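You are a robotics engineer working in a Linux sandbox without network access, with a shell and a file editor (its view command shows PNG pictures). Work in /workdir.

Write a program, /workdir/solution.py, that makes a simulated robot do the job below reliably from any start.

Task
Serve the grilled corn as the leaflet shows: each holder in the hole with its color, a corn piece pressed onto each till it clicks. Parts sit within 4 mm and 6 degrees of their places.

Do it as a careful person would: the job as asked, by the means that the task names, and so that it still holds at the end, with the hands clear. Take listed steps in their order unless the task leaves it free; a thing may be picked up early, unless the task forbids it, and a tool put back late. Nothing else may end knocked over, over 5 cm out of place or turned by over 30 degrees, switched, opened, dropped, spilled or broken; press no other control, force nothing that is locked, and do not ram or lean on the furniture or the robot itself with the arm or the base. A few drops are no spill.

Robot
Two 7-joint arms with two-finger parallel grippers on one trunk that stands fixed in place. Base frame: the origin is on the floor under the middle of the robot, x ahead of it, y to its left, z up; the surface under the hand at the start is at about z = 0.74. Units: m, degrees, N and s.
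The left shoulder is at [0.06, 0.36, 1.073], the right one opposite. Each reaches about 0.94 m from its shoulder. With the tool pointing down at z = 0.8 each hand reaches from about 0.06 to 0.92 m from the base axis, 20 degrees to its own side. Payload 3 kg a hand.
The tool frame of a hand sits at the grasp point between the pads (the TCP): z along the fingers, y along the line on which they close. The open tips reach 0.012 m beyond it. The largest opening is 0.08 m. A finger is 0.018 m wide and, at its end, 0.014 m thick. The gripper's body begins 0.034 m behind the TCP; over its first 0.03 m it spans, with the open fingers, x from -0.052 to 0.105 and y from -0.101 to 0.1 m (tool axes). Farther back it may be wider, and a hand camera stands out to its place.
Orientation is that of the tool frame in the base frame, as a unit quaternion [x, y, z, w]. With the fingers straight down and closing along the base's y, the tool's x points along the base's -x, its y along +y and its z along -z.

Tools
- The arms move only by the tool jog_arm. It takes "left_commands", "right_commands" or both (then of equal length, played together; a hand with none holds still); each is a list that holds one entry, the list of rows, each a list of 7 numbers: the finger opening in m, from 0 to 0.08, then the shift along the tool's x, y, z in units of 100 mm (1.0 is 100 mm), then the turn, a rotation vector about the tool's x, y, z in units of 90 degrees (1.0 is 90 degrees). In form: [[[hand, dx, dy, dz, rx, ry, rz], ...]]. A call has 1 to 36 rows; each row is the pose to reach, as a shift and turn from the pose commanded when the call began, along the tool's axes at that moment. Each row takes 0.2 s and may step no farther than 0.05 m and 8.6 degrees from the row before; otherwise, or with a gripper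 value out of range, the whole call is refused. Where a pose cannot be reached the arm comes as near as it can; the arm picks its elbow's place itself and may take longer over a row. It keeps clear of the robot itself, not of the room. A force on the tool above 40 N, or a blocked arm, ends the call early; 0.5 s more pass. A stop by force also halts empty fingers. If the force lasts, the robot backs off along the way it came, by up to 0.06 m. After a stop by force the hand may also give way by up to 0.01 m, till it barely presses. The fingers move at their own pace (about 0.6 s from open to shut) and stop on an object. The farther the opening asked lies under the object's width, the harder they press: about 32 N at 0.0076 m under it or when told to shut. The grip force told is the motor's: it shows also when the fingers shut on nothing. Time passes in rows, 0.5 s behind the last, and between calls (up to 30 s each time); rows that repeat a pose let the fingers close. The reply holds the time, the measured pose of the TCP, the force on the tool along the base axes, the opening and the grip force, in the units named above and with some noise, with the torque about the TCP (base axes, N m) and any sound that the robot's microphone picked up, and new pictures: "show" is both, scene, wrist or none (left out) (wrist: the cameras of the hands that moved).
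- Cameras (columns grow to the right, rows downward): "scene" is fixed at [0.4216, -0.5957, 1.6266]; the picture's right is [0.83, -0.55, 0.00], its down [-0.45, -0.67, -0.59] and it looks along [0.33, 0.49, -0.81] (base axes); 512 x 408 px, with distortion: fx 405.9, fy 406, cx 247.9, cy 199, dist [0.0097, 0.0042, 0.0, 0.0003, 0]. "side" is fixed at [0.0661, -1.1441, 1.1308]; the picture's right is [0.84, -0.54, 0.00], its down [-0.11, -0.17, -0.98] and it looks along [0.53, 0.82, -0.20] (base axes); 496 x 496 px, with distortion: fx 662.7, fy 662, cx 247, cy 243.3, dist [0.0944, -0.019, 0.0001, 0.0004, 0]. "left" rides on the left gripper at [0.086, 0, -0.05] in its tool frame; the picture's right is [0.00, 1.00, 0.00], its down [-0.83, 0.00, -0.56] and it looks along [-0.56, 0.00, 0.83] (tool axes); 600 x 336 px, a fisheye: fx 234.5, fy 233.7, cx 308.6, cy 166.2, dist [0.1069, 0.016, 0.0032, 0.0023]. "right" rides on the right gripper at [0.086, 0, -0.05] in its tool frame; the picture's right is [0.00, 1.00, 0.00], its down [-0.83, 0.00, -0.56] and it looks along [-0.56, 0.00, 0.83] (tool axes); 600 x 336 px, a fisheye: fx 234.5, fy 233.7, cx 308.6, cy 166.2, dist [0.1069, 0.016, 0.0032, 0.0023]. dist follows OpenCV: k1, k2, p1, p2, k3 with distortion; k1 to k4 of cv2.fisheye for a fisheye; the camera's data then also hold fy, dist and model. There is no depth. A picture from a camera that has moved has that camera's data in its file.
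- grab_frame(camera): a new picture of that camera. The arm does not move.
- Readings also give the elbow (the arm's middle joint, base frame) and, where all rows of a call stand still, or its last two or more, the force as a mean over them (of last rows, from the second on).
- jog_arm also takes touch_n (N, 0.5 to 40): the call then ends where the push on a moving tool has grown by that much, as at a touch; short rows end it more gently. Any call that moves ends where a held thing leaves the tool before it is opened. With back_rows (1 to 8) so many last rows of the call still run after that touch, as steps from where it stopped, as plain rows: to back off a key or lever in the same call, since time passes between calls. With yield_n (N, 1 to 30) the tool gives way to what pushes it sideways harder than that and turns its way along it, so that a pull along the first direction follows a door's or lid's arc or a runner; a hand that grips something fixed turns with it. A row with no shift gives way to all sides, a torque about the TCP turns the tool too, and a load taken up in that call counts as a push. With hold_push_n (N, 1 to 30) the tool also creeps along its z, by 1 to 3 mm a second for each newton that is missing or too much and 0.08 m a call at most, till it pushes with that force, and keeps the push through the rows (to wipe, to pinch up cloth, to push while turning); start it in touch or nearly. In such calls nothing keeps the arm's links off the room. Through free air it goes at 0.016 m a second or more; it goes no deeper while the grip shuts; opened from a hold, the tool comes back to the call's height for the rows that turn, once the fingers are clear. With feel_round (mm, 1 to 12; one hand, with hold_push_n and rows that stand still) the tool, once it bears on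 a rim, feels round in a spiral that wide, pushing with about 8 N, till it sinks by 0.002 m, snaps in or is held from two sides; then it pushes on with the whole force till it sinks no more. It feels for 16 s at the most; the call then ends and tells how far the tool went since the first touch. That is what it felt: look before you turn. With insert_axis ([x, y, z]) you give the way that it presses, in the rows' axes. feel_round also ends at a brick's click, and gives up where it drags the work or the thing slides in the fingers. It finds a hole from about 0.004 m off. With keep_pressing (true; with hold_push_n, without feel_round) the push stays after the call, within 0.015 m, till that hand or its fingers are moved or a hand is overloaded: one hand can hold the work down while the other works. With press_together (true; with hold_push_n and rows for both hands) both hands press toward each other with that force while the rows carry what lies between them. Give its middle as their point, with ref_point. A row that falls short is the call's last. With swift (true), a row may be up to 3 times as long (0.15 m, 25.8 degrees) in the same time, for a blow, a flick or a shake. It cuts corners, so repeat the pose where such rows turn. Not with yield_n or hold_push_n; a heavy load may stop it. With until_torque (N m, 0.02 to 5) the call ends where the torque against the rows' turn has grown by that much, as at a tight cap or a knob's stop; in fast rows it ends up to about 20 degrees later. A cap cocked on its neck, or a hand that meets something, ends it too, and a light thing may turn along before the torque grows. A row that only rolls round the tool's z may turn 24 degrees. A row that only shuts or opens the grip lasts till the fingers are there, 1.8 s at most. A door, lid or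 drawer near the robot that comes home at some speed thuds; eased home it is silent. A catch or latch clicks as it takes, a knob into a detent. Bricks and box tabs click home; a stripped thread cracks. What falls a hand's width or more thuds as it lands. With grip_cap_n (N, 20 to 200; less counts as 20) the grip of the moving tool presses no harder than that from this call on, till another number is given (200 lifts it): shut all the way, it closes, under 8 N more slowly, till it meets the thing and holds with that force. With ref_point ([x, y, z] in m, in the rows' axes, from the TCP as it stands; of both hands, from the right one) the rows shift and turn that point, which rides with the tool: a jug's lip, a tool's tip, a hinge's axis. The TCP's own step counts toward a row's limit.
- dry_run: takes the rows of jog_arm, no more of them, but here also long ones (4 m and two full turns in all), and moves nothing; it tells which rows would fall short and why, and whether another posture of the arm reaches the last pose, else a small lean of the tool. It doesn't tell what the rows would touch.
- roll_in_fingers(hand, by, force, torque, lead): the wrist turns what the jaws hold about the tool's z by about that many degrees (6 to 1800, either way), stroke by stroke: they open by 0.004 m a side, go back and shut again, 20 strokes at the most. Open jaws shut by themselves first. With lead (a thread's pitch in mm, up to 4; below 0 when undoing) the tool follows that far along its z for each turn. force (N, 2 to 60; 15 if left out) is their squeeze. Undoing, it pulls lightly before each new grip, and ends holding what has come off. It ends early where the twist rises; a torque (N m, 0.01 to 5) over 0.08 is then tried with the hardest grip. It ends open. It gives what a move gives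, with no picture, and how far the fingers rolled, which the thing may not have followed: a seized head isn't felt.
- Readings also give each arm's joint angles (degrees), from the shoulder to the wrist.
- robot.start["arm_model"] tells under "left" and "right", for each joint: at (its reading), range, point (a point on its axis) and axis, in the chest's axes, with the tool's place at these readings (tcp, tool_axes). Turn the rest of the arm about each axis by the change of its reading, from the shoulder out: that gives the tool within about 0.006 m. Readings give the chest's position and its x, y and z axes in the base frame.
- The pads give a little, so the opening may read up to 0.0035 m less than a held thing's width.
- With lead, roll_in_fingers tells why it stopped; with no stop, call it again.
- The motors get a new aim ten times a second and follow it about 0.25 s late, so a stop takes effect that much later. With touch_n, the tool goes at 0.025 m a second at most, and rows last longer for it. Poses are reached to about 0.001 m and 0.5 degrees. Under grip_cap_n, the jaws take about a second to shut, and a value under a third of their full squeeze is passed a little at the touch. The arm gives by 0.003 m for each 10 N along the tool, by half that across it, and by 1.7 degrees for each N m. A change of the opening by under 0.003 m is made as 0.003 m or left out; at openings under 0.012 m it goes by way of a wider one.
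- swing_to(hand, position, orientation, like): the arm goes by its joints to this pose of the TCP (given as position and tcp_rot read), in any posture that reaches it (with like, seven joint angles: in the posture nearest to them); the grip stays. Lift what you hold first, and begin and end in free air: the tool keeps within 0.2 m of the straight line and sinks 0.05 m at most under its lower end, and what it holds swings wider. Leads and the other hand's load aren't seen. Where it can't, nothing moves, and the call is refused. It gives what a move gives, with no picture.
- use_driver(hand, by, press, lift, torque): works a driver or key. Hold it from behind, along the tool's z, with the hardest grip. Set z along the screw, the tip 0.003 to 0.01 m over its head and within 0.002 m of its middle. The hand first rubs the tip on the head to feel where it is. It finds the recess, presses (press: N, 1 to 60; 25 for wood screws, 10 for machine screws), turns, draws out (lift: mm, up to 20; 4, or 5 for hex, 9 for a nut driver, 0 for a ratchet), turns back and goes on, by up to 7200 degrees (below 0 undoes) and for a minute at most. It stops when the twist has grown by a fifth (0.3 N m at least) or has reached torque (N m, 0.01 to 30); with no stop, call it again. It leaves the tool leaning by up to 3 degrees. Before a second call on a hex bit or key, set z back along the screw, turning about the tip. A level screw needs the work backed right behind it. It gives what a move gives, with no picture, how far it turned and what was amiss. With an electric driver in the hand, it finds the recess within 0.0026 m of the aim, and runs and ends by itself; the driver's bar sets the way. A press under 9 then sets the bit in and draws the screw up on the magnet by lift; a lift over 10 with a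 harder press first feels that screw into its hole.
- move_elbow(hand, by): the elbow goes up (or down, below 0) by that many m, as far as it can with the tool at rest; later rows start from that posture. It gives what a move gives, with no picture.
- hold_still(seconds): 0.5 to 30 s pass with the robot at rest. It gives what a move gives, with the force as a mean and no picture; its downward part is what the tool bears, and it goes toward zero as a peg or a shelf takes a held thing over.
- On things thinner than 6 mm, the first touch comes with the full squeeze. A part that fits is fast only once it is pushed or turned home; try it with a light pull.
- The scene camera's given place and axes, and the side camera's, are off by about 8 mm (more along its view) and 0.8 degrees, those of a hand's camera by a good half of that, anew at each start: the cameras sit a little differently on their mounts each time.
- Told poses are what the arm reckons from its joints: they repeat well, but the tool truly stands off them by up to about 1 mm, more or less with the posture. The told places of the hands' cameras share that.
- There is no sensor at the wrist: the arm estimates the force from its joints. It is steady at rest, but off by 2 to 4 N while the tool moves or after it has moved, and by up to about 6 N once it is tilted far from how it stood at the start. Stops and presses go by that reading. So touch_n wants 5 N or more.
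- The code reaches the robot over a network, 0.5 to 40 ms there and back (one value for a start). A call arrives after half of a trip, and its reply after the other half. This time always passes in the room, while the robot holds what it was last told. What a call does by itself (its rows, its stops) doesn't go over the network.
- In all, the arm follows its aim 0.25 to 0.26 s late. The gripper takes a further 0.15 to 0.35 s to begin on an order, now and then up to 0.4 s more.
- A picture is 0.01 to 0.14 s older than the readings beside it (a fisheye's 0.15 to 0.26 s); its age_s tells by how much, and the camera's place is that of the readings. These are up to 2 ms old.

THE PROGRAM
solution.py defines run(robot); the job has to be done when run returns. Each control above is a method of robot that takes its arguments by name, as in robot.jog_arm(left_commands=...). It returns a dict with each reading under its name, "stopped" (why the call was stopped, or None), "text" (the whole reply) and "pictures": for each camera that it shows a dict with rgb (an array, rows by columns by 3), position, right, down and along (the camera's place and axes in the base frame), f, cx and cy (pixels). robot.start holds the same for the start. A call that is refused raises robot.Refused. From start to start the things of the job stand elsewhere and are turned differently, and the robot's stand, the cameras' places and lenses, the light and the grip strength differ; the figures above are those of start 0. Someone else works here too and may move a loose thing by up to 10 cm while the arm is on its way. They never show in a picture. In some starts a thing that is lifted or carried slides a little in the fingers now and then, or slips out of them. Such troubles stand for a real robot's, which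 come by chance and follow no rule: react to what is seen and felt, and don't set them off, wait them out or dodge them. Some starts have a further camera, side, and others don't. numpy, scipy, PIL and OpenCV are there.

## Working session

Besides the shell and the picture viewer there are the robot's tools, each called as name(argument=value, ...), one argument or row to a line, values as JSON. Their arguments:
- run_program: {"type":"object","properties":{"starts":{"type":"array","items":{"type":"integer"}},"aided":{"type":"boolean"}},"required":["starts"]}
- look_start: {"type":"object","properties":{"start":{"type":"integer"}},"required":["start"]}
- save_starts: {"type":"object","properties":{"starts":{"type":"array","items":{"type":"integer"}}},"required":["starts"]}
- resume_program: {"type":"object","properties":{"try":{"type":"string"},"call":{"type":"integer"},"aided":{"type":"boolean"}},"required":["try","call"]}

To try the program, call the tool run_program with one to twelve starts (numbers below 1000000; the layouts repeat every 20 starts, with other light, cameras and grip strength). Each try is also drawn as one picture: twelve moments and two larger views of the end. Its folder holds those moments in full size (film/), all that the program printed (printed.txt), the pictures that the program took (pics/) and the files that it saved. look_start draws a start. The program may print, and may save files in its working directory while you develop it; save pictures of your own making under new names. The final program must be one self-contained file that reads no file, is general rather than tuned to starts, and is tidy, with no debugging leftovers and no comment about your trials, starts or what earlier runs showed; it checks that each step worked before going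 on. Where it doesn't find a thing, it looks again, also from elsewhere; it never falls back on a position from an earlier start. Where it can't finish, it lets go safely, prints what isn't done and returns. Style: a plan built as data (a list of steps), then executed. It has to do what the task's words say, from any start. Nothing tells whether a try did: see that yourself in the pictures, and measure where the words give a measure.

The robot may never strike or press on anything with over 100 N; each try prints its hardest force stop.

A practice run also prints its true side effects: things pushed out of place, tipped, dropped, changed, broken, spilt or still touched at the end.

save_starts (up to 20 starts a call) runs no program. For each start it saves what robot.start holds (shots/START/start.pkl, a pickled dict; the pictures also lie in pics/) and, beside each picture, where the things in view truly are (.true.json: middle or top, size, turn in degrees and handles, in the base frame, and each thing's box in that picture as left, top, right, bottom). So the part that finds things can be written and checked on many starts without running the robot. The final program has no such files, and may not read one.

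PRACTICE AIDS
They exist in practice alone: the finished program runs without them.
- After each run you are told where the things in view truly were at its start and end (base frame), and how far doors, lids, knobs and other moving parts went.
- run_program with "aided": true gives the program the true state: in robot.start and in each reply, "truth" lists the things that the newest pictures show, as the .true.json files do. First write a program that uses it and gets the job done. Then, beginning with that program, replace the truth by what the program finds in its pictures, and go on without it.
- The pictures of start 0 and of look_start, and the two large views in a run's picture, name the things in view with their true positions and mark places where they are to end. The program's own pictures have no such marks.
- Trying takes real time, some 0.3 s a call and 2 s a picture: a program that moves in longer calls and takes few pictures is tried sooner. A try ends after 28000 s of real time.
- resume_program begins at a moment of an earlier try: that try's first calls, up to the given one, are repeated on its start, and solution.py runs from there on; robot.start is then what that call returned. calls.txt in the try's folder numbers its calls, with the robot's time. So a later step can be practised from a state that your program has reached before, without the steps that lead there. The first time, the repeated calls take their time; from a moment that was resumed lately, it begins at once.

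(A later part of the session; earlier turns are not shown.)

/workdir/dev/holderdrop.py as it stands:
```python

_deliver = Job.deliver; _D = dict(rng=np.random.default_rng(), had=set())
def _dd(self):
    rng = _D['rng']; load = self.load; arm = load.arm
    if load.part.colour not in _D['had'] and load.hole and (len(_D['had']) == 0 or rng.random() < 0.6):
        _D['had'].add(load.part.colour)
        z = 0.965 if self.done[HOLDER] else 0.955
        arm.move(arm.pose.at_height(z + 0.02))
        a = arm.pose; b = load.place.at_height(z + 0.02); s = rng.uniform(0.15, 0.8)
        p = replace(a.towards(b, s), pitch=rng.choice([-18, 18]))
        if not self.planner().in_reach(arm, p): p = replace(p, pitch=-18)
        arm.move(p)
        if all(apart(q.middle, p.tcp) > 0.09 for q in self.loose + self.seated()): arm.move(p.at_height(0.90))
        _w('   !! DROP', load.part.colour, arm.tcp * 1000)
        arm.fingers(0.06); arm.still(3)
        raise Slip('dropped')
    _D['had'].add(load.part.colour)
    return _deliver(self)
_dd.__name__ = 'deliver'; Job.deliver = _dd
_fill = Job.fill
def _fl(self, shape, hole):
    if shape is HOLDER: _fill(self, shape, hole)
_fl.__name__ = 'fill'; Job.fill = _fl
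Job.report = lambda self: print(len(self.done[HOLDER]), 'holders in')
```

```bash
cd /workdir; cat dev/trace.py; cat dev/ul.py | head -30; cat src/*.py dev/trace.py dev/holderdrop.py > solution.py
```

```text
# ---------------------------------------------------------------- development trace (not part of the final program)
import pickle as _pk, time as _time, traceback as _tb
np.set_printoptions(suppress=True, precision=1, linewidth=200)
_LOG = open('trace.txt', 'w'); _PICS = []; _S = dict(truth=[], t=0, n=0)
def _w(*a): print('%5.0f #%d' % (_S['t'], _S['n']), *a, file=_LOG, flush=True)
def _true(part):
    key = 'piece' if part.shape is CORN else 'stand' if part.shape is RING else part.colour + ' corn'
    T = [t for t in _S['truth'] if key in t['name']]
    if not T: return None
    if part.shape is RING:
        H = Stand(at_height(T[0]['centre'], STAND_TOP), T[0]['yaw']).place(HOLES); h = min(H, key=lambda h: apart(h, part.foot)); return 'err %s' % ((part.foot - h) * 1000)
    t = min(T, key=lambda t: np.linalg.norm(part.middle - t['centre']))
    return 'err %s tilt %s/%.0f' % ((part.middle - t['centre']) * 1000, t.get('tilt'), angle_between(part.axis, UP))
def _p(p): return None if p is None else '%s@%s%s sc %.2f %s' % (p.colour, p.middle * 1000, ' L%.0f' % heading_of(p.axis) if p.lying else ' INV' if p.axis[2] < 0 else '', p.score, _true(p) or '')
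def note(tag, *a):
    if tag == 'cal': _w(tag, a[0].side, 'misfit %.2f' % a[1], a[0].camera.mount[:3] * 1000, a[2].centre * 1000, '%.1f' % a[2].yaw, a[2].colours, '%.2f' % a[3])
    elif tag in ('stock', 'again'): _w(tag, a[0].stand.centre * 1000, '%.1f' % a[0].stand.yaw, *['\n            ' + _p(p) for p in a[0].loose])
    elif tag == 'transfer': t = a[0]; _w('TRANSFER', t.arm.side, t.part.colour, 'lean', t.grip.lean, 'pick yaw %.0f pitch %.0f' % (t.pick.yaw, t.pick.pitch), '->', t.hole, t.goal.middle * 1000, 'lying' if t.goal.lying else '')
    elif tag == 'seated' and a[2].score < -0.5: pass
    elif tag in ('sight', 'mark', 'moved', 'seated'): _w(' ', tag, _p(a[2]), 'shift', (a[2].middle - a[1].middle) * 1000, *['%.2f' % x for x in a[3:]])
    elif tag == 'there': _w(' ', tag, _p(a[2]), a[2] and (a[2].middle - a[1].middle) * 1000)
    elif tag == 'held':
        g = Grip.of(a[2], a[0].tcp, a[0].axes); _w(' ', tag, _p(a[2]), 'dfoot', (np.array(g.foot) - a[1].grip.foot) * 1000, 'dlean %.1f' % (g.lean - a[1].grip.lean), 'NOM', _true(a[1].grip.holding(a[1].part, a[0].tcp, a[0].axes)), 'yaw %.0f' % a[1].arm.pose.yaw)
    elif tag in ('rim', 'insert', 'feel', 'touch', 'press', 'setdown'): _w(' ', tag, (a[0].tcp - a[1].tcp) * 1000, _S['F'], a[2:])
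    elif tag == 'push': _w('PUSH', a[0] and (a[0][0].side, a[0][1].tcp * 1000, a[0][2].tcp * 1000, round(a[0][1].yaw)))
    elif tag == 'ends': _w(' ', tag, a[0], '%.2f' % a[1])
    else: _w(' ', tag, *['%.2f' % x if isinstance(x, (float, np.floating)) else x for x in a])
    for x in a:
        if isinstance(x, Picture):
            for r in _PICS[::-1]:
                if r['shot'] is x.shot: r['notes'].append((tag, [(p.shape is CORN, p.shape is RING, p.colour, p.foot, p.axis, p.score) for p in a if isinstance(p, Part)])); break
_read = Arm.read
def _r(self, reply):
    _S['t'] = reply['time']; _S['F'] = reply[self.side + '_wrist_force']
    if reply.get('truth') is not None: _S['truth'] = reply['truth']
    out = _read(self, reply)
    print(_S['n'], self.side[0], (self.tcp * 1000).round().astype(int), 'y%.0f p%.0f' % (self.pose.yaw, self.pose.pitch), np.round(reply[self.side + '_joint angles']).astype(int), (np.array(reply[self.side + '_elbow']) * 100).round().astype(int), file=_JL, flush=True)
    return out
_JL = open('joints.txt', 'w')
Arm.read = _r
_jog = Arm.command
def _j(self, rows, **k):
    _S['n'] += 1
    if _S['n'] > 900: raise RuntimeError('too many calls')
    try: reply = _jog(self, rows, **k)
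    except Trouble as e: _w('   !!', e, self.tcp * 1000); raise
    heard = [l for l in reply['text'].split('\n') if 'heard' in l and 'snap' not in l]
    if heard or (reply['stopped'] and 'touch_n' not in k and 'feel_round' not in k): _w('   !!', heard, reply['stopped'], self.tcp * 1000)
    return reply
Arm.command = _j
_look = Arm.look
def _l(self):
    p = _look(self); shot = p.shot
    _PICS.append(dict(shot=shot, side=self.side, cam=self.camera, p=p.tcp, R=p.axes, width=p.opening, truth=_S['truth'], n=_S['n'], notes=[])); return p
Arm.look = _l
_print = print
def print(*a, **k):
    if 'file' in k: return _print(*a, **k)
    _w('PRINT', *a); _print(*a, **k)
    if any(w in str(a) for w in _ABORT): raise RuntimeError('abort')
_ABORT = ('blocked', 'falls short')
_run = run
def run(robot):
    t0 = _time.process_time()
    try: _run(robot)
    except Exception: _w(_tb.format_exc()); raise
    finally:
        _w('cpu %.0f' % (_time.process_time() - t0))
        for r in _PICS:
            c = r.pop('cam'); r['mount'], r['gain'] = c.mount, c.gain
            r['shot'] = dict(r['shot'], rgb=None)
        _pk.dump(_PICS, open('log.pkl', 'wb'))
from u212 import *
import glob
def poses(run):
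    out=[]
    for f in sorted(glob.glob(f'/workdir/runs/{run}/pics/*.json')):
        n,side=os.path.basename(f)[:-5].split('_')[:2]
        if n=='000': continue
        j=json.load(open(f)); C=np.array([j[k] for k in('right','down','along')]); U,_,V=np.linalg.svd(C.T@M); A=U@V
        out.append((int(n),side,j['position']-A@[0.086,0,-0.05],heading_of(A[:,1])-90,np.degrees(np.arctan2(A[2,0],-A[2,2]))))
    return out
def sheet(run,ns,cols=3,scale=1):
    ims=[]
    for n in ns:
        f=glob.glob(f'/workdir/runs/{run}/pics/{n:03d}_*.png')[0]; im=cv2.resize(cv2.imread(f),None,fx=scale,fy=scale); cv2.putText(im,os.path.basename(f)[:-4],(5,20),0,.7,(0,255,255),2); ims.append(im)
    while len(ims)%cols: ims.append(ims[0]*0)
    cv2.imwrite('/workdir/view/a.png',np.vstack([np.hstack(ims[i:i+cols]) for i in range(0,len(ims),cols)]))
if __name__=='__main__':
    if sys.argv[2]=='list':
        print('; '.join('%d%s %d,%d,%d y%d p%d'%(n,s[0],*(t*1e3),y,p) for n,s,t,y,p in poses(sys.argv[1]) if int(sys.argv[3])<=n<=int(sys.argv[4])))
    else: sheet(sys.argv[1],list(map(int,sys.argv[4:])),int(sys.argv[2]),float(sys.argv[3]))
```

run_program(
  starts=[2,3,5,8,9,11],
  aided=true,
)

```text
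start 2: the program ran to its end; ended at 826 s after 422 calls; force stops 0; side effects: none; picture: runs/035_start2/film.png
truly, at the start (base frame, m): corn stand middle [0.619, -0.008, 0.763], turned -169.0 degrees; red corn holder middle [0.616, 0.4, 0.801], turned -92.0 degrees; white corn holder middle [0.732, 0.276, 0.801], turned -92.0 degrees; blue corn holder middle [0.612, 0.28, 0.801], turned -92.0 degrees; green corn holder middle [0.736, 0.396, 0.801], turned -92.0 degrees; purple corn holder middle [0.674, 0.338, 0.801], turned -92.0 degrees; grilled corn piece middle [0.739, -0.243, 0.78], turned 84.0 degrees; grilled corn piece middle [0.725, -0.375, 0.78], turned 84.0 degrees; grilled corn piece middle [0.666, -0.302, 0.78], turned 84.0 degrees; grilled corn piece middle [0.608, -0.23, 0.78], turned 84.0 degrees; grilled corn piece middle [0.608, -0.374, 0.768], turned -60.0 degrees; brown prep tray middle [0.666, -0.302, 0.745], turned -96.0 degrees
truly, at the end (base frame, m): corn stand middle [0.619, -0.01, 0.763], turned -168.0 degrees; red corn holder middle [0.741, -0.01, 0.812], turned -161.0 degrees; white corn holder middle [0.673, 0.027, 0.812], turned -112.0 degrees; blue corn holder middle [0.624, -0.034, 0.812], turned 27.0 degrees; green corn holder middle [0.555, 0.003, 0.812], turned -130.0 degrees; purple corn holder middle [0.507, -0.058, 0.812], turned 108.0 degrees; grilled corn piece middle [0.739, -0.243, 0.78], turned 84.0 degrees; grilled corn piece middle [0.725, -0.375, 0.78], turned 84.0 degrees; grilled corn piece middle [0.666, -0.302, 0.78], turned 84.0 degrees; grilled corn piece middle [0.608, -0.23, 0.78], turned 84.0 degrees; grilled corn piece middle [0.608, -0.374, 0.768], turned -60.0 degrees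; napkin middle [0.626, -0.634, 0.757], its own corners [[0.604, -0.635, 0.74], [0.558, -0.707, 0.741], [0.653, -0.636, 0.741], [0.661, -0.51, 0.743]], 23% lying open
deliver: dropped
deliver: dropped
deliver: dropped
5 holders in

start 3: the program ran to its end; ended at 1001 s after 456 calls; force stops 0; side effects: none; picture: runs/035_start3/film.png
truly, at the start (base frame, m): corn stand middle [0.623, 0.031, 0.763], turned 77.0 degrees; red corn holder middle [0.569, 0.4, 0.801], turned -76.0 degrees; white corn holder middle [0.714, 0.313, 0.801], turned -76.0 degrees; blue corn holder middle [0.598, 0.284, 0.801], turned -76.0 degrees; green corn holder middle [0.685, 0.43, 0.801], turned -76.0 degrees; purple corn holder middle [0.641, 0.357, 0.801], turned -76.0 degrees; grilled corn piece middle [0.745, -0.23, 0.78], turned 88.0 degrees; grilled corn piece middle [0.741, -0.362, 0.78], turned 88.0 degrees; grilled corn piece middle [0.677, -0.294, 0.78], turned 88.0 degrees; grilled corn piece middle [0.613, -0.225, 0.78], turned 88.0 degrees; grilled corn piece middle [0.459, -0.244, 0.764], turned 163.0 degrees; brown prep tray middle [0.677, -0.294, 0.745], turned -92.0 degrees; black prep tray middle [0.641, 0.357, 0.752], turned -76.0 degrees; napkin middle [0.626, -0.584, 0.757], its own corners [[0.604, -0.585, 0.74], [0.559, -0.657, 0.741], [0.653, -0.586, 0.741], [0.661, -0.46, 0.743]], 23% lying open
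truly, at the end (base frame, m): corn stand middle [0.622, 0.031, 0.763], turned 77.0 degrees; red corn holder middle [0.571, -0.08, 0.812], turned 15.0 degrees; white corn holder middle [0.634, -0.033, 0.812], turned -111.0 degrees; blue corn holder middle [0.598, 0.037, 0.812], turned -99.0 degrees; green corn holder middle [0.796, 0.456, 0.752], turned 64.0 degrees; purple corn holder middle [0.624, 0.154, 0.812], turned -95.0 degrees; grilled corn piece middle [0.745, -0.23, 0.78], turned 88.0 degrees; grilled corn piece middle [0.741, -0.362, 0.78], turned 88.0 degrees; grilled corn piece middle [0.677, -0.294, 0.78], turned 88.0 degrees; grilled corn piece middle [0.613, -0.225, 0.78], turned 88.0 degrees; grilled corn piece middle [0.459, -0.244, 0.764], turned 163.0 degrees; napkin middle [0.626, -0.584, 0.757], its own corners [[0.604, -0.585, 0.74], [0.559, -0.657, 0.741], [0.653, -0.586, 0.741], [0.661, -0.46, 0.743]], 23% lying open; black prep tray middle [0.642, 0.357, 0.752], turned -76.0 degrees
deliver: dropped
deliver: dropped
deliver: the part slipped out of the fingers
deliver: dropped
fetch: the green holder lay where no grip reaches it, and was pushed aside
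fetch: no way was found to the green hole
fetch: no way was found to the green hole
fetch: no way was found to the green hole
fetch: no way was found to the green hole
fetch: no way was found to the green hole
4 holders in

start 5: the program ran to its end; ended at 1871 s after 770 calls; force stops 0; side effects: none; picture: runs/035_start5/film.png
truly, at the start (base frame, m): corn stand middle [0.7, 0.026, 0.763], turned 144.0 degrees; red corn holder middle [0.718, 0.414, 0.801], turned -102.0 degrees; white corn holder middle [0.811, 0.272, 0.801], turned -102.0 degrees; blue corn holder middle [0.693, 0.297, 0.801], turned -102.0 degrees; green corn holder middle [0.835, 0.39, 0.801], turned -102.0 degrees; purple corn holder middle [0.764, 0.343, 0.801], turned -102.0 degrees; grilled corn piece middle [0.823, -0.202, 0.78], turned 94.0 degrees; grilled corn piece middle [0.832, -0.333, 0.78], turned 94.0 degrees; grilled corn piece middle [0.762, -0.272, 0.78], turned 94.0 degrees; grilled corn piece middle [0.692, -0.21, 0.78], turned 94.0 degrees; grilled corn piece middle [0.719, -0.348, 0.768], turned 78.0 degrees; brown prep tray middle [0.762, -0.272, 0.745], turned -86.0 degrees; napkin middle [0.726, -0.584, 0.757], its own corners [[0.704, -0.585, 0.74], [0.659, -0.657, 0.741], [0.753, -0.586, 0.741], [0.761, -0.46, 0.743]], 23% lying open; black prep tray middle [0.764, 0.343, 0.752], turned -102.0 degrees
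truly, at the end (base frame, m): corn stand middle [0.7, 0.026, 0.763], turned 144.0 degrees; red corn holder middle [0.713, 0.21, 0.773], turned -141.0 degrees; white corn holder middle [0.763, 0.01, 0.812], turned -121.0 degrees; blue corn holder middle [0.474, -0.053, 0.797], turned -76.0 degrees; green corn holder middle [0.774, 0.156, 0.823], turned -146.0 degrees; purple corn holder middle [0.691, 0.164, 0.837], turned -145.0 degrees; grilled corn piece middle [0.823, -0.202, 0.78], turned 94.0 degrees; grilled corn piece middle [0.832, -0.333, 0.78], turned 94.0 degrees; grilled corn piece middle [0.762, -0.272, 0.78], turned 94.0 degrees; grilled corn piece middle [0.692, -0.21, 0.78], turned 94.0 degrees; grilled corn piece middle [0.719, -0.348, 0.768], turned 78.0 degrees; napkin middle [0.726, -0.584, 0.757], its own corners [[0.704, -0.585, 0.74], [0.659, -0.657, 0.741], [0.753, -0.586, 0.741], [0.761, -0.46, 0.743]], 23% lying open
deliver: dropped
fetch: the white part is not between the fingers
deliver: dropped
deliver: the place for the part is not where it was
deliver: the place for the part is not where it was
deliver: the place for the part is not where it was
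deliver: the place for the part is not where it was
deliver: the place for the part is not where it was
deliver: the place for the part is not where it was
fetch: the green part is no longer where it was
fetch: no purple part is in sight
fetch: no red part is in sight
deliver: the place for the part is not where it was
deliver: the place for the part is not where it was
deliver: the place for the part is not where it was
deliver: the place for the part is not where it was
deliver: the place for the part is not where it was
deliver: the place for the part is not where it was
deliver: the place for the part is not where it was
fetch: no green part is in sight
fetch: no purple part is in sight
1 holders in

start 8: the program ran to its end; ended at 1287 s after 654 calls; force stops 0; side effects: none; picture: runs/035_start8/film.png
truly, at the start (base frame, m): corn stand middle [0.622, -0.022, 0.763], turned 106.0 degrees; red corn holder middle [0.607, 0.374, 0.801], turned -94.0 degrees; white corn holder middle [0.719, 0.246, 0.801], turned -94.0 degrees; blue corn holder middle [0.599, 0.255, 0.801], turned -94.0 degrees; green corn holder middle [0.727, 0.366, 0.801], turned -94.0 degrees; purple corn holder middle [0.663, 0.31, 0.801], turned -94.0 degrees; grilled corn piece middle [0.734, -0.274, 0.78], turned 90.0 degrees; grilled corn piece middle [0.734, -0.406, 0.78], turned 90.0 degrees; grilled corn piece middle [0.668, -0.34, 0.78], turned 90.0 degrees; grilled corn piece middle [0.602, -0.274, 0.78], turned 90.0 degrees; grilled corn piece middle [0.493, -0.335, 0.764], turned -100.0 degrees; black prep tray middle [0.663, 0.31, 0.752], turned -94.0 degrees; brown prep tray middle [0.668, -0.34, 0.745], turned -90.0 degrees; corn leaflet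 middle [0.908, -0.079, 0.873], turned -91.0 degrees
truly, at the end (base frame, m): corn stand middle [0.622, -0.022, 0.763], turned 106.0 degrees; red corn holder middle [0.63, -0.144, 0.812], turned -92.0 degrees; white corn holder middle [0.662, -0.073, 0.812], turned 128.0 degrees; blue corn holder middle [0.598, -0.028, 0.812], turned -61.0 degrees; green corn holder middle [0.629, 0.042, 0.812], turned -172.0 degrees; purple corn holder middle [0.565, 0.087, 0.812], turned 126.0 degrees; grilled corn piece middle [0.734, -0.274, 0.78], turned 90.0 degrees; grilled corn piece middle [0.734, -0.406, 0.78], turned 90.0 degrees; grilled corn piece middle [0.668, -0.34, 0.78], turned 90.0 degrees; grilled corn piece middle [0.602, -0.274, 0.78], turned 90.0 degrees; grilled corn piece middle [0.493, -0.335, 0.764], turned -100.0 degrees; napkin middle [0.626, -0.634, 0.757], its own corners [[0.604, -0.635, 0.74], [0.558, -0.707, 0.741], [0.653, -0.636, 0.741], [0.661, -0.51, 0.743]], 23% lying open
deliver: dropped
deliver: dropped
fetch: the white part is no longer where it was
fetch: the white part is no longer where it was
fetch: the white part is no longer where it was
deliver: dropped
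deliver: dropped
fetch: the part slipped out of the fingers
deliver: dropped
5 holders in

start 9: the program ran to its end; ended at 1645 s after 757 calls; force stops 1, the hardest at 40 N; side effects: none; picture: runs/035_start9/film.png
truly, at the start (base frame, m): corn stand middle [0.649, -0.123, 0.763], turned -133.0 degrees; red corn holder middle [0.654, 0.255, 0.801], turned -83.0 degrees; white corn holder middle [0.788, 0.151, 0.801], turned -83.0 degrees; blue corn holder middle [0.669, 0.136, 0.801], turned -83.0 degrees; green corn holder middle [0.773, 0.27, 0.801], turned -83.0 degrees; purple corn holder middle [0.721, 0.203, 0.801], turned -83.0 degrees; grilled corn piece middle [0.758, -0.365, 0.78], turned 91.0 degrees; grilled corn piece middle [0.76, -0.497, 0.78], turned 91.0 degrees; grilled corn piece middle [0.693, -0.432, 0.78], turned 91.0 degrees; grilled corn piece middle [0.626, -0.367, 0.78], turned 91.0 degrees; grilled corn piece middle [0.623, -0.46, 0.768], turned -59.0 degrees; brown prep tray middle [0.693, -0.432, 0.745], turned -89.0 degrees
truly, at the end (base frame, m): corn stand middle [0.649, -0.123, 0.763], turned -133.0 degrees; red corn holder middle [0.749, -0.052, 0.812], turned -132.0 degrees; white corn holder middle [0.672, -0.062, 0.812], turned 18.0 degrees; blue corn holder middle [0.667, -0.14, 0.812], turned -169.0 degrees; green corn holder middle [0.589, -0.149, 0.812], turned -23.0 degrees; purple corn holder middle [0.585, -0.227, 0.812], turned -118.0 degrees; grilled corn piece middle [0.758, -0.365, 0.78], turned 91.0 degrees; grilled corn piece middle [0.76, -0.497, 0.78], turned 91.0 degrees; grilled corn piece middle [0.693, -0.432, 0.78], turned 91.0 degrees; grilled corn piece middle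 [0.626, -0.367, 0.78], turned 91.0 degrees; grilled corn piece middle [0.623, -0.46, 0.768], turned -59.0 degrees
deliver: dropped
fetch: the red part is not between the fingers
fetch: the red part is not between the fingers
fetch: the red part is not between the fingers
fetch: no way was found to the red hole
deliver: dropped
deliver: dropped
fetch: the part slid in the fingers and was put back
deliver: dropped
fetch: the part slipped out of the fingers
fetch: the white part is no longer where it was
fetch: the white part is no longer where it was
deliver: dropped
fetch: the part slid in the fingers and was put back
5 holders in

start 11: the program ran to its end; ended at 2291 s after 851 calls; force stops 0; side effects: none; picture: runs/035_start11/film.png
truly, at the start (base frame, m): corn stand middle [0.65, -0.009, 0.763], turned 16.0 degrees; red corn holder middle [0.646, 0.337, 0.801], turned -93.0 degrees; white corn holder middle [0.76, 0.211, 0.801], turned -93.0 degrees; blue corn holder middle [0.64, 0.217, 0.801], turned -93.0 degrees; green corn holder middle [0.766, 0.331, 0.801], turned -93.0 degrees; purple corn holder middle [0.703, 0.274, 0.801], turned -93.0 degrees; grilled corn piece middle [0.793, -0.274, 0.78], turned 88.0 degrees; grilled corn piece middle [0.789, -0.406, 0.78], turned 88.0 degrees; grilled corn piece middle [0.725, -0.338, 0.78], turned 88.0 degrees; grilled corn piece middle [0.661, -0.27, 0.78], turned 88.0 degrees; grilled corn piece middle [0.489, -0.387, 0.764], turned 95.0 degrees; brown prep tray middle [0.725, -0.338, 0.745], turned -92.0 degrees; black prep tray middle [0.703, 0.274, 0.752], turned -93.0 degrees; napkin middle [0.676, -0.634, 0.757], its own corners [[0.654, -0.635, 0.74], [0.608, -0.707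, 0.741], [0.703, -0.636, 0.741], [0.711, -0.51, 0.743]], 23% lying open
truly, at the end (base frame, m): corn stand middle [0.65, -0.009, 0.763], turned 16.0 degrees; red corn holder middle [0.527, -0.018, 0.812], turned -129.0 degrees; white corn holder middle [0.504, -0.182, 0.797], turned -5.0 degrees; blue corn holder middle [0.642, 0.015, 0.812], turned -75.0 degrees; green corn holder middle [0.714, -0.016, 0.812], turned 1.0 degrees; purple corn holder middle [0.795, 0.125, 0.753], turned -157.0 degrees; grilled corn piece middle [0.793, -0.274, 0.78], turned 88.0 degrees; grilled corn piece middle [0.789, -0.406, 0.78], turned 88.0 degrees; grilled corn piece middle [0.725, -0.338, 0.78], turned 88.0 degrees; grilled corn piece middle [0.661, -0.27, 0.78], turned 88.0 degrees; grilled corn piece middle [0.489, -0.387, 0.764], turned 95.0 degrees; napkin middle [0.676, -0.634, 0.757], its own corners [[0.654, -0.635, 0.74], [0.608, -0.707, 0.741], [0.703, -0.636, 0.741], [0.711, -0.51, 0.743]], 23% lying open
deliver: dropped
fetch: no way was found to the purple hole
fetch: no way was found to the purple hole
deliver: dropped
deliver: dropped
fetch: the blue holder lay where no grip reaches it, and was pushed aside
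deliver: dropped
fetch: the white holder lay where no grip reaches it, and was pushed aside
fetch: no way was found to the white hole
fetch: no way was found to the white hole
fetch: no purple part is in sight
fetch: the white holder lay where no grip reaches it, and was pushed aside
fetch: the white holder lay where no grip reaches it, and was pushed aside
fetch: the white part is no longer where it was
fetch: the white part is no longer where it was
fetch: no way was found to the white hole
3 holders in
```

```bash
cd /workdir; python3 dev/final.py; for s in 5; do grep -vE "^\s+(corn@)|mark|  there|insert" runs/035_start$s/trace.txt | cut -c1-170 | head -90; done
```

```text
unused in shut_on {'tcp', 'axes', 'part'}
1664 lines; longest 139
   34 #21 cal left misfit 0.20 [-4.3  5.8  5.7] [698.8  25.2 787.2] 143.9 ('red', 'white', 'blue', 'green', 'purple') 1.45
   69 #40 cal right misfit 0.18 [-2.8  0.4 -5.2] [699.2  26.5 787.3] 144.2 ('red', 'white', 'blue', 'green', 'purple') 1.34
   69 #40 stock [699.2  26.5 787.3] 144.2 
            red@[715.5 414.5 801. ] sc 0.89 err [-2.5  0.5  0. ] tilt 0/0 
            white@[807.6 272.2 801. ] sc 0.77 err [-3.4  0.2  0. ] tilt 0/0 
            blue@[691.4 297.  801. ] sc 0.87 err [-1.6 -0.   0. ] tilt 0/0 
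            green@[832.8 389.7 801. ] sc 0.94 err [-2.2 -0.3  0. ] tilt 0/0 
            purple@[763.5 343.3 801. ] sc 0.93 err [-0.5  0.3  0. ] tilt 0/0 
   69 #40 TRANSFER left red lean -14 pick yaw -10 pitch -14 -> red [781.9 -64.  812.3] 
  110 #45   sight red@[716.8 414.  801. ] sc 0.88 err [-1.2 -0.   0. ] tilt 0/0 shift [ 1.3 -0.5  0. ]
  118 #51   held red@[717.  413.8 841. ] sc 0.95 err [-1.  -1.2 -0. ] tilt 0/0 dfoot [-0.1 -0.2 -0.3] dlean 0.0 NOM err [-1.  -1.  -0.4] tilt 0/0 yaw -10
  122 #53    !! DROP red [728.6 324.8 974.9]
  124 #54    !! ['heard: thud'] None [728.6 324.8 974.5]
  125 #55 PRINT deliver: dropped
  136 #60   seated red@[782.3 -64.2 812.3] sc 0.06 err [  45.3 -359.2   56.3] tilt 85/0 shift [ 0.2 -0.2  0. ] 0.41
  268 #108 again [699.3  26.5 787.3] 144.2 
            white@[808.1 272.7 801. ] sc 0.81 err [-2.9  0.7  0. ] tilt 0/0 
            blue@[691.4 297.6 801. ] sc 0.91 err [-2.6  0.6  0. ] tilt 0/0 
            green@[832.5 390.7 801. ] sc 0.90 err [-3.5  0.7  0. ] tilt 0/0 
            purple@[762.8 344.1 801. ] sc 0.93 err [-2.2  1.1  0. ] tilt 0/0
  268 #108 TRANSFER left white lean 0 pick yaw -7 pitch 0 -> white [762.6  11.7 812.3] 
  304 #112   sight white@[809.  271.6 801. ] sc 0.75 err [-2.  -0.4  0. ] tilt 0/0 shift [ 0.8 -1.1  0. ]
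  311 #117 PRINT fetch: the white part is not between the fingers
  320 #122   seated white@[761.4  11.7 812.3] sc 0.29 err [ -49.6 -260.3   11.3] tilt 0/0 shift [-0.5  1.5  0. ] 0.04
  450 #170 again [698.7  25.4 787.3] 143.9 
            white@[808.3 272.3 801. ] sc 0.79 err [-2.7  0.3  0. ] tilt 0/0 
            blue@[691.6 297.4 801. ] sc 0.91 err [-2.4  0.4  0. ] tilt 0/0 
            green@[832.9 389.8 801. ] sc 0.91 err [-3.1 -0.2  0. ] tilt 0/0 
            purple@[763.1 343.9 801. ] sc 0.93 err [-1.9  0.9  0. ] tilt 0/0
  450 #170 TRANSFER left white lean 0 pick yaw -7 pitch 0 -> white [761.9  10.2 812.3] 
  488 #174   sight white@[809.5 271.9 801. ] sc 0.80 err [-1.5 -0.1  0. ] tilt 0/0 shift [ 1.2 -0.4  0. ]
  498 #182   held white@[809.9 271.7 841.7] sc 0.85 err [-1.1 -0.3  0.7] tilt 0/1 dfoot [-0.7  0.6 -0.2] dlean 0.5 NOM err [-1.3 -0.9  0.5] tilt 0/0 yaw -7
  504 #186   held white@[761.4   9.6 896.9] sc 0.81 err [-1.6  0.6 -0.1] tilt 0/0 dfoot [ 0.8  0.2 -0.2] dlean -0.5 NOM err [-1.4  0.3 -0.3] tilt 0/0 yaw -27
  518 #196   seated white@[761.9  10.4 812.3] sc 0.75 err [-1.1  0.4  0.3] tilt 0/0 shift [-0.   0.2  0. ] 0.37
  518 #196 TRANSFER left blue lean 0 pick yaw -6 pitch 0 -> blue [684.    5.2 812.3] 
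  524 #199   sight blue@[692.4 296.6 801. ] sc 0.82 err [-1.6 -0.4  0. ] tilt 0/0 shift [ 0.8 -0.8  0. ]
  531 #205   held blue@[692.5 297.4 840.2] sc 0.92 err [-1.5 -0.6  0.2] tilt 0/1 dfoot [0.7 0.5 0.2] dlean -0.5 NOM err [-1.3 -1.1  0.4] tilt 0/0 yaw -6
  536 #208    !! DROP blue [687.6 116.  899.7]
  538 #209    !! ['heard: thud'] None [687.6 115.9 899.9]
  539 #210 PRINT deliver: dropped
  547 #215   seated blue@[684.    4.7 812.3] sc 0.27 err [ -90.  -211.3   60.3] tilt 85/0 shift [-0.  -0.4  0. ] 0.01
  572 #230 again [698.8  25.4 787.3] 143.9 
            red@[734.4 295.2 758.5] L-31 sc 0.76 err [-2.6  0.2  2.5] tilt 85/87 
            blue@[772.7 216.5 751.3] L-8 sc 0.93 err [-1.3  0.5 -0.7] tilt 85/85 
            green@[831.5 390.6 801. ] sc 0.81 err [-4.5  0.6  0. ] tilt 0/0 
            purple@[762.5 344.  801. ] sc 0.94 err [-2.5  1.   0. ] tilt 0/0
  572 #230 TRANSFER left blue lean -85 pick yaw -8 pitch 0 -> None [540.  -21.  751.3] lying
  614 #236   sight blue@[773.5 215.5 751.3] L-9 sc 0.93 err [-0.5 -0.5 -0.7] tilt 85/85 shift [ 0.8 -1.   0. ]
  640 #253   setdown [ 0.3 -0.2 -6.1] [-2.0, 1.0, 0.3] (True,)
  642 #255 TRANSFER right blue lean 65 pick yaw 90 pitch -20 -> None [480. -60. 797.] 
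  662 #262   sight blue@[541.6 -11.6 751.3] L-90 sc 0.84 err [-0.4  1.4 -0.7] tilt 85/85 shift [1.6 9.5 0. ]
  662 #262 TRANSFER right blue lean 65 pick yaw 90 pitch -20 -> None [480. -60. 797.] 
  667 #264   sight blue@[541.5 -12.2 751.3] L-90 sc 0.85 err [-0.5  0.8 -0.7] tilt 85/85 shift [-0.2 -0.6  0. ]
  689 #279   setdown [-0.6  0.1 -0. ] [1.2, -4.0, 2.1] (True,)
  692 #281 TRANSFER left blue lean 0 pick yaw -45 pitch 0 -> blue [684.1   5.2 812.3] 
  706 #287   sight blue@[478.9 -60.6 797. ] sc 0.65 err [-1.1  0.4  0. ] tilt 0/0 shift [-1.1 -0.6  0. ]
  715 #295   held blue@[478.7 -60.2 836.5] sc 0.54 err [-1.3 -0.2 -0.5] tilt 0/1 dfoot [-1.4  0.   0.1] dlean 0.9 NOM err [-1.7  0.1 -0.4] tilt 0/0 yaw -45
  722 #300   held blue@[684.3   5.4 897.4] sc 0.92 err [-1.7 -0.6  0.4] tilt 0/0 dfoot [-0.3 -0.5 -0.4] dlean 0.1 NOM err [-1.6 -0.1  0. ] tilt 0/0 yaw -30
  722 #300 PRINT deliver: the place for the part is not where it was
  730 #306   held blue@[668.9  64.3 987.8] sc 0.95 err [12.9 60.3 -1.2] tilt 0/1 dfoot [-1.  -0.3  1. ] dlean 0.5 NOM err [12.8 60.8 -0.3] tilt 0/0 yaw 26
  737 #309   held blue@[684.1   5.1 896.6] sc 0.89 err [-0.9 -0.9 -0.4] tilt 1/1 dfoot [0.9 0.4 0.4] dlean -0.6 NOM err [-0.8 -1.5 -0. ] tilt 1/0 yaw -30
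  737 #309 PRINT deliver: the place for the part is not where it was
  745 #315   held blue@[669.1  64.2 988.9] sc 0.95 err [14.1 59.2 -0.1] tilt 0/0 dfoot [ 0.  -0.5 -0.1] dlean -0.2 NOM err [14.4 59.6 -0.2] tilt 0/0 yaw 26
  752 #318   held blue@[684.1   5.3 896.6] sc 0.88 err [-0.9 -0.7 -1.4] tilt 0/0 dfoot [0.  0.6 0.9] dlean 0.1 NOM err [-1.1 -1.3 -0.4] tilt 0/0 yaw -30
  752 #318 PRINT deliver: the place for the part is not where it was
  760 #324   held blue@[669.3  64.3 989. ] sc 0.94 err [13.3 60.3 -0. ] tilt 0/0 dfoot [-0.6 -0.7 -0.6] dlean 0.3 NOM err [13.7 60.9 -0.6] tilt 0/0 yaw 26
  768 #327   held blue@[479.1 -61.1 842.3] sc 0.55 err [-0.9 -1.1 -0.7] tilt 1/1 dfoot [-1.4  0.8  0. ] dlean 0.9 NOM err [-1.8 -1.2 -0.7] tilt 1/0 yaw -45
  776 #333   setdown [ 0.4 -0.  -1.1] [-2.0, 0.8, -0.6] (True,)
  778 #335 TRANSFER left blue lean 0 pick yaw -45 pitch 0 -> blue [683.9   5.2 812.3] 
  781 #338   sight blue@[477.7 -58.9 797. ] sc 0.68 err [-1.3  0.1  0. ] tilt 0/0 shift [-1.2  1.7  0. ]
  789 #344   held blue@[478.  -59.4 836.3] sc 0.55 err [-1.  -0.4 -0.7] tilt 0/1 dfoot [-1.3  0.1  0.6] dlean 0.9 NOM err [-1.4 -0.2 -0.1] tilt 0/0 yaw -45
  795 #348   held blue@[684.4   5.1 896.8] sc 0.94 err [-1.6 -0.9 -0.2] tilt 0/0 dfoot [-0.2 -0.1 -0.3] dlean 0.1 NOM err [-1.7 -0.7 -0.5] tilt 0/0 yaw -29
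  795 #348 PRINT deliver: the place for the part is not where it was
  802 #354   held blue@[668.6  65.  989.9] sc 0.96 err [13.6 61.   0.9] tilt 0/0 dfoot [-0.1 -0.6  0.4] dlean -0.0 NOM err [14.  61.4  1.3] tilt 0/0 yaw 26
  810 #357   held blue@[684.1   5.9 896.3] sc 0.92 err [-0.9 -0.1 -0.7] tilt 0/0 dfoot [0.  0.5 0.4] dlean 0.0 NOM err [-1.1 -0.6 -0.3] tilt 0/0 yaw -30
  810 #357 PRINT deliver: the place for the part is not where it was
  818 #363   held blue@[669.2  65.2 988.6] sc 0.95 err [14.2 61.2 -1.4] tilt 0/0 dfoot [-0.  -0.6  0.1] dlean -0.1 NOM err [14.6 61.6 -1.4] tilt 0/0 yaw 26
  828 #366   held blue@[684.    5.4 897.1] sc 0.92 err [-1.  -0.6  0.1] tilt 0/0 dfoot [-0.   0.6 -0.4] dlean 0.0 NOM err [-1.3 -1.1 -0.3] tilt 0/0 yaw -30
  828 #366 PRINT deliver: the place for the part is not where it was
  834 #371   held blue@[477.8 -59.2 841.9] sc 0.59 err [-1.2 -0.2 -0.1] tilt 0/1 dfoot [-1.3  0.1  0.4] dlean 0.9 NOM err [-1.6  0.   0.3] tilt 0/0 yaw -45
  840 #375   setdown [-0.3 -0.6 -0.5] [-1.9, 1.1, 1.7] (True,)
  842 #377 TRANSFER left green lean 0 pick yaw 2 pitch 0 -> green [665.   80.8 812.3] 
  849 #380   sight green@[814.  371.9 801. ] sc -1.00 err [ 40.  215.9 -22. ] tilt 23/0 shift [-17.6 -18.7   0. ]
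  849 #380 PRINT fetch: the green part is no longer where it was
  975 #436 again [698.8  25.1 787.3] 144.0 
            blue@[476. -58. 797.] sc 0.87 err [-1.  0.  0.] tilt 0/0
  975 #436 PRINT fetch: no purple part is in sight
 1017 #442   seated purple@[586.7  75.6 812.3] sc 0.07 err [-104.3  -88.4  -24.7] tilt 23/0 shift [-0.4 -0.   0. ] 0.00
 1140 #488 again [698.9  25.2 787.3] 144.0 
            blue@[476. -58. 797.] sc 0.86 err [-1.  0.  0.] tilt 0/0
```

View /workdir/runs/035_start5/film.png

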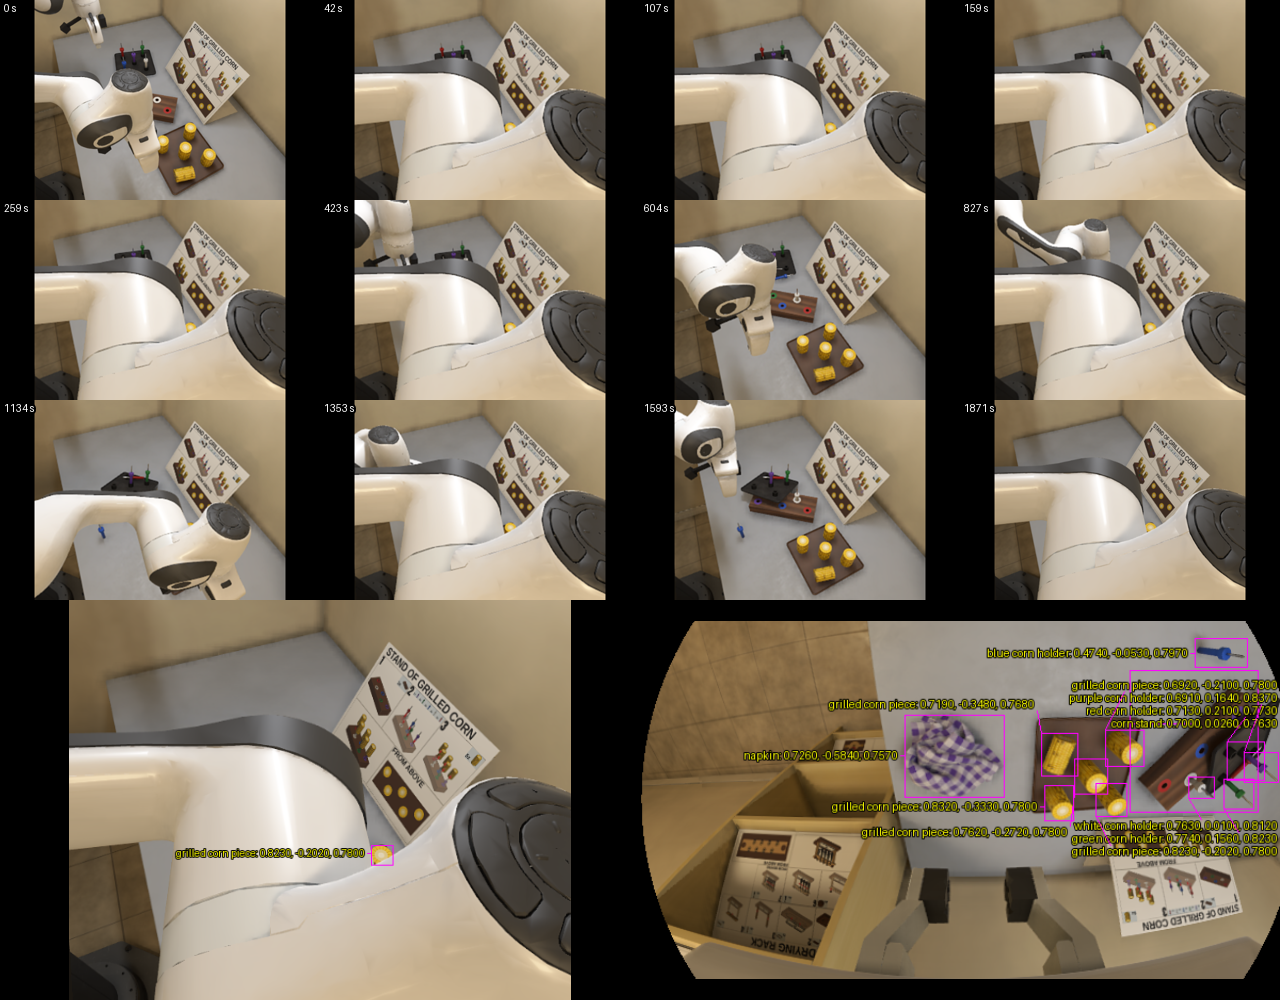

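```bash
cd /workdir; sed -n '/#230 TRANSFER/,/#255/p' runs/035_start5/trace.txt | cut -c1-170; sed -n '232,258p' runs/035_start5/joints.txt; ls runs/035_start5/pics | sed -n '1,400p' | grep png | tr '\n' ' ' | cut -c1-2500; cat dev/rv.py | head -30
```

```text
  572 #230 TRANSFER left blue lean -85 pick yaw -8 pitch 0 -> None [540.  -21.  751.3] lying
  614 #236   sight blue@[773.5 215.5 751.3] L-9 sc 0.93 err [-0.5 -0.5 -0.7] tilt 85/85 shift [ 0.8 -1.   0. ]
  621 #241   there blue@[773.5 215.5 751.3] L-9 sc 0.93 err [-0.5 -0.5 -0.7] tilt 85/85 [0. 0. 0.]
  640 #253   setdown [ 0.3 -0.2 -6.1] [-2.0, 1.0, 0.3] (True,)
  642 #255 TRANSFER right blue lean 65 pick yaw 90 pitch -20 -> None [480. -60. 797.] 
230 r [ 500 -220 1030] y0 p15 [  8  -4   8 127   5  72  14] [ 12 -34 139]
231 l [ 601  440 1180] y-0 p0 [  7  -3 -15 106   0  77  -8] [ 13  37 139]
232 r [ 600 -531 1180] y0 p0 [ -8   1 -10 102   0  78 -18] [ 14 -39 139]
233 l [ 601  440 1180] y-0 p0 [  7  -3 -15 106   0  77  -8] [ 13  37 139]
234 l [815 211 888] y-8 p0 [14 54 -5 63  4 64  2] [ 35  29 120]
235 l [815 210 828] y-8 p1 [14 59 -4 62  5 59  1] [ 37  29 116]
236 l [815 210 828] y-8 p1 [14 59 -4 62  5 59  1] [ 37  29 116]
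237 l [816 209 820] y-9 p0 [14 60 -4 62  4 59  1] [ 37  29 116]
238 l [817 208 818] y-9 p1 [14 61 -4 61  4 59  1] [ 37  29 116]
239 l [816 209 819] y-9 p0 [14 60 -4 62  4 59  1] [ 37  29 116]
240 l [816 208 759] y-9 p0 [14 67 -4 58  4 55  1] [ 38  29 112]
241 l [816 209 758] y-9 p0 [14 67 -4 58  4 55  1] [ 38  29 112]
242 l [815 209 759] y-9 p0 [14 67 -4 59  4 55  1] [ 38  29 112]
243 l [815 208 798] y-9 p0 [14 62 -4 62  4 56  0] [ 37  29 115]
244 l [816 209 799] y-9 p0 [14 62 -4 62  4 57  0] [ 37  29 115]
245 l [816 209 920] y-9 p0 [14 52 -4 62  3 67  1] [ 35  30 121]
246 l [539 -63 919] y-90 p0 [ 28  27  14 106  -9  49 -43] [ 24  24 132]
247 l [539 -63 919] y-90 p0 [ 40  26   2 106  -1  49 -48] [ 22  22 132]
248 l [541 -63 804] y-90 p0 [ 39  38   2 106  -3  37 -46] [ 26  19 127]
249 l [540 -63 804] y-90 p0 [ 39  38   2 106  -3  37 -46] [ 26  19 127]
250 l [541 -63 804] y-90 p0 [ 39  38   2 106  -3  37 -47] [ 26  19 127]
251 l [539 -63 785] y-90 p0 [ 39  40   2 105  -3  35 -46] [ 26  19 126]
252 l [540 -64 786] y-90 p0 [ 39  40   2 105  -3  35 -46] [ 26  19 126]
253 l [540 -64 753] y-90 p0 [ 39  44   2 104  -3  32 -46] [ 28  18 124]
254 l [540 -64 753] y-90 p0 [ 39  44   2 104  -3  32 -46] [ 28  18 124]
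255 l [540 -62 833] y-90 p0 [ 38  34   3 106  -3  40 -46] [ 25  20 129]
256 r [ 600 -531 1180] y0 p0 [ -8   1 -10 102   0  78 -18] [ 14 -38 139]
000_left.png 000_right.png 000_scene.png 000_side.png 006_left.png 008_left.png 012_left.png 015_left.png 018_left.png 021_left.png 023_left.png 026_left.png 031_right.png 033_right.png 036_right.png 039_right.png 041_right.png 044_right.png 047_right.png 050_right.png 057_left.png 061_left.png 064_left.png 073_right.png 075_right.png 079_right.png 083_right.png 085_right.png 090_left.png 092_left.png 095_left.png 098_left.png 101_left.png 103_left.png 108_right.png 110_right.png 113_right.png 117_right.png 120_right.png 122_right.png 128_left.png 130_left.png 132_left.png 137_left.png 141_left.png 145_left.png 148_left.png 150_left.png 152_left.png 154_left.png 159_right.png 162_right.png 164_right.png 167_right.png 169_right.png 171_right.png 176_left.png 178_left.png 181_left.png 185_left.png 188_left.png 190_left.png 195_right.png 199_right.png 201_right.png 206_left.png 211_left.png 214_left.png 218_left.png 229_left.png 232_left.png 235_left.png 238_left.png 247_left.png 249_left.png 251_left.png 253_left.png 255_left.png 260_right.png 263_right.png 265_right.png 272_left.png 277_left.png 280_left.png 285_left.png 299_right.png 301_right.png 305_right.png 308_right.png 313_right.png 325_left.png 331_left.png 334_left.png 339_left.png 343_left.png 345_left.png 348_left.png 352_left.png 354_left.png 358_left.png 362_left.png 364_left.png 367_left.png 378_left.png 382_left.png 385_left.png 389_left.png 393_left.png 395_left.png 398_left.png 402_left.png 404_left.png 408_left.png 413_left.png 422_left.png 425_left.png 427_left.png 429_left.png 432_left.png 435_left.png 440_right.png 443_right.png 445_right.png 448_right.png 451_right.png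 453_right.png 459_left.png 461_left.png 463_left.png 466_left.png 469_left.png 471_left.png 475_right.png 479_right.png 481_right.png 484_left.png 487_left.png 490_left.png 493_left.png 495_left.png 498_right.png 500_right.png 502_right.png 505_right.png 508_right.png 510_right.png 516_left.png 518_left.png 520_left.png 522_left.png 524_left.png 526_left.png 530_right.png 534_right.png 536_right.png 538_right.png 540_right.png 543_right.png 546_right.png 548_right.png 554_left.png 557_left.png 559_left.png 562_left.png 565_left.png 567_left.png 572_right.png 575_right.png 577_right.png 581_right.png 584_right.png 586_right.png 590_left.png 592_left.png 594_left.png 596_left.png 599_left.png 602_left.png 608_left.png 612_left.png 614_left.png 617_left.png 621_left.png 623_left.png 626_left.png 630_left.png 632_left.png 63
from ev import *
def runlog(run):
    d=glob.glob(f'/workdir/runs/*{run}')[-1] if not os.path.isdir('/workdir/runs/'+run) else '/workdir/runs/'+run
    L=pickle.load(open(d+'/log.pkl','rb'))
    F=sorted([f for f in glob.glob(d+'/pics/*.png') if not os.path.basename(f).startswith('000')],key=lambda f:int(os.path.basename(f).split('_')[0]))
    for r,f in zip(L,F): r['file']=f
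    return {r['n']:r for r in L}
def pic(r):
    cam=Camera(); cam.mount,cam.gain=r['mount'],r['gain']
    shot=dict(r['shot'],rgb=cv2.imread(r['file'])[...,::-1].copy())
    return Picture(shot,cam,r['p'],r['R'],r['width'])
def parts(r,last=True):
    out=[]
    for tag,P in r['notes']:
        for c,ring,col,foot,axis,sc in (P[-1:] if last else P): out.append(Part(CORN if c else RING if ring else HOLDER,col,foot,axis,sc))
    return out
def truepart(r,col):
    t=[t for t in r['truth'] if col+' corn' in t['name']][0]; return Part(HOLDER,col,np.array(t['centre'])-.057*UP,UP)
if __name__=='__main__':
    L=runlog(sys.argv[1]); sc=float(sys.argv[3]); ims=[]
    for n in sys.argv[4:]:
        r=L[int(n)]; im=draw(pic(r),parts(r),sc); cv2.putText(im,n,(5,20),0,.7,(255,255,255),2); ims.append(im)
    mont(ims,'../view/a.png',int(sys.argv[2]),1)
```

```bash
cd /workdir/dev; python3 rv.py 035_start5 2 1 236 241 244 249; grep -E "^(24[0-9]|25[0-5])" ../runs/035_start5/calls.txt | cut -c1-250
```

```text
240 620.2 s jog_arm
241 620.9 s jog_arm
242 622.5 s jog_arm
243 623.4 s jog_arm
244 624.2 s jog_arm
245 625.5 s jog_arm
246 629.7 s jog_arm
247 630.8 s swing_to
248 632.1 s jog_arm
249 632.9 s jog_arm
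250 633.6 s jog_arm
251 635.0 s jog_arm
252 635.7 s jog_arm
253 639.6 s jog_arm
254 640.7 s jog_arm
255 641.8 s jog_arm
```

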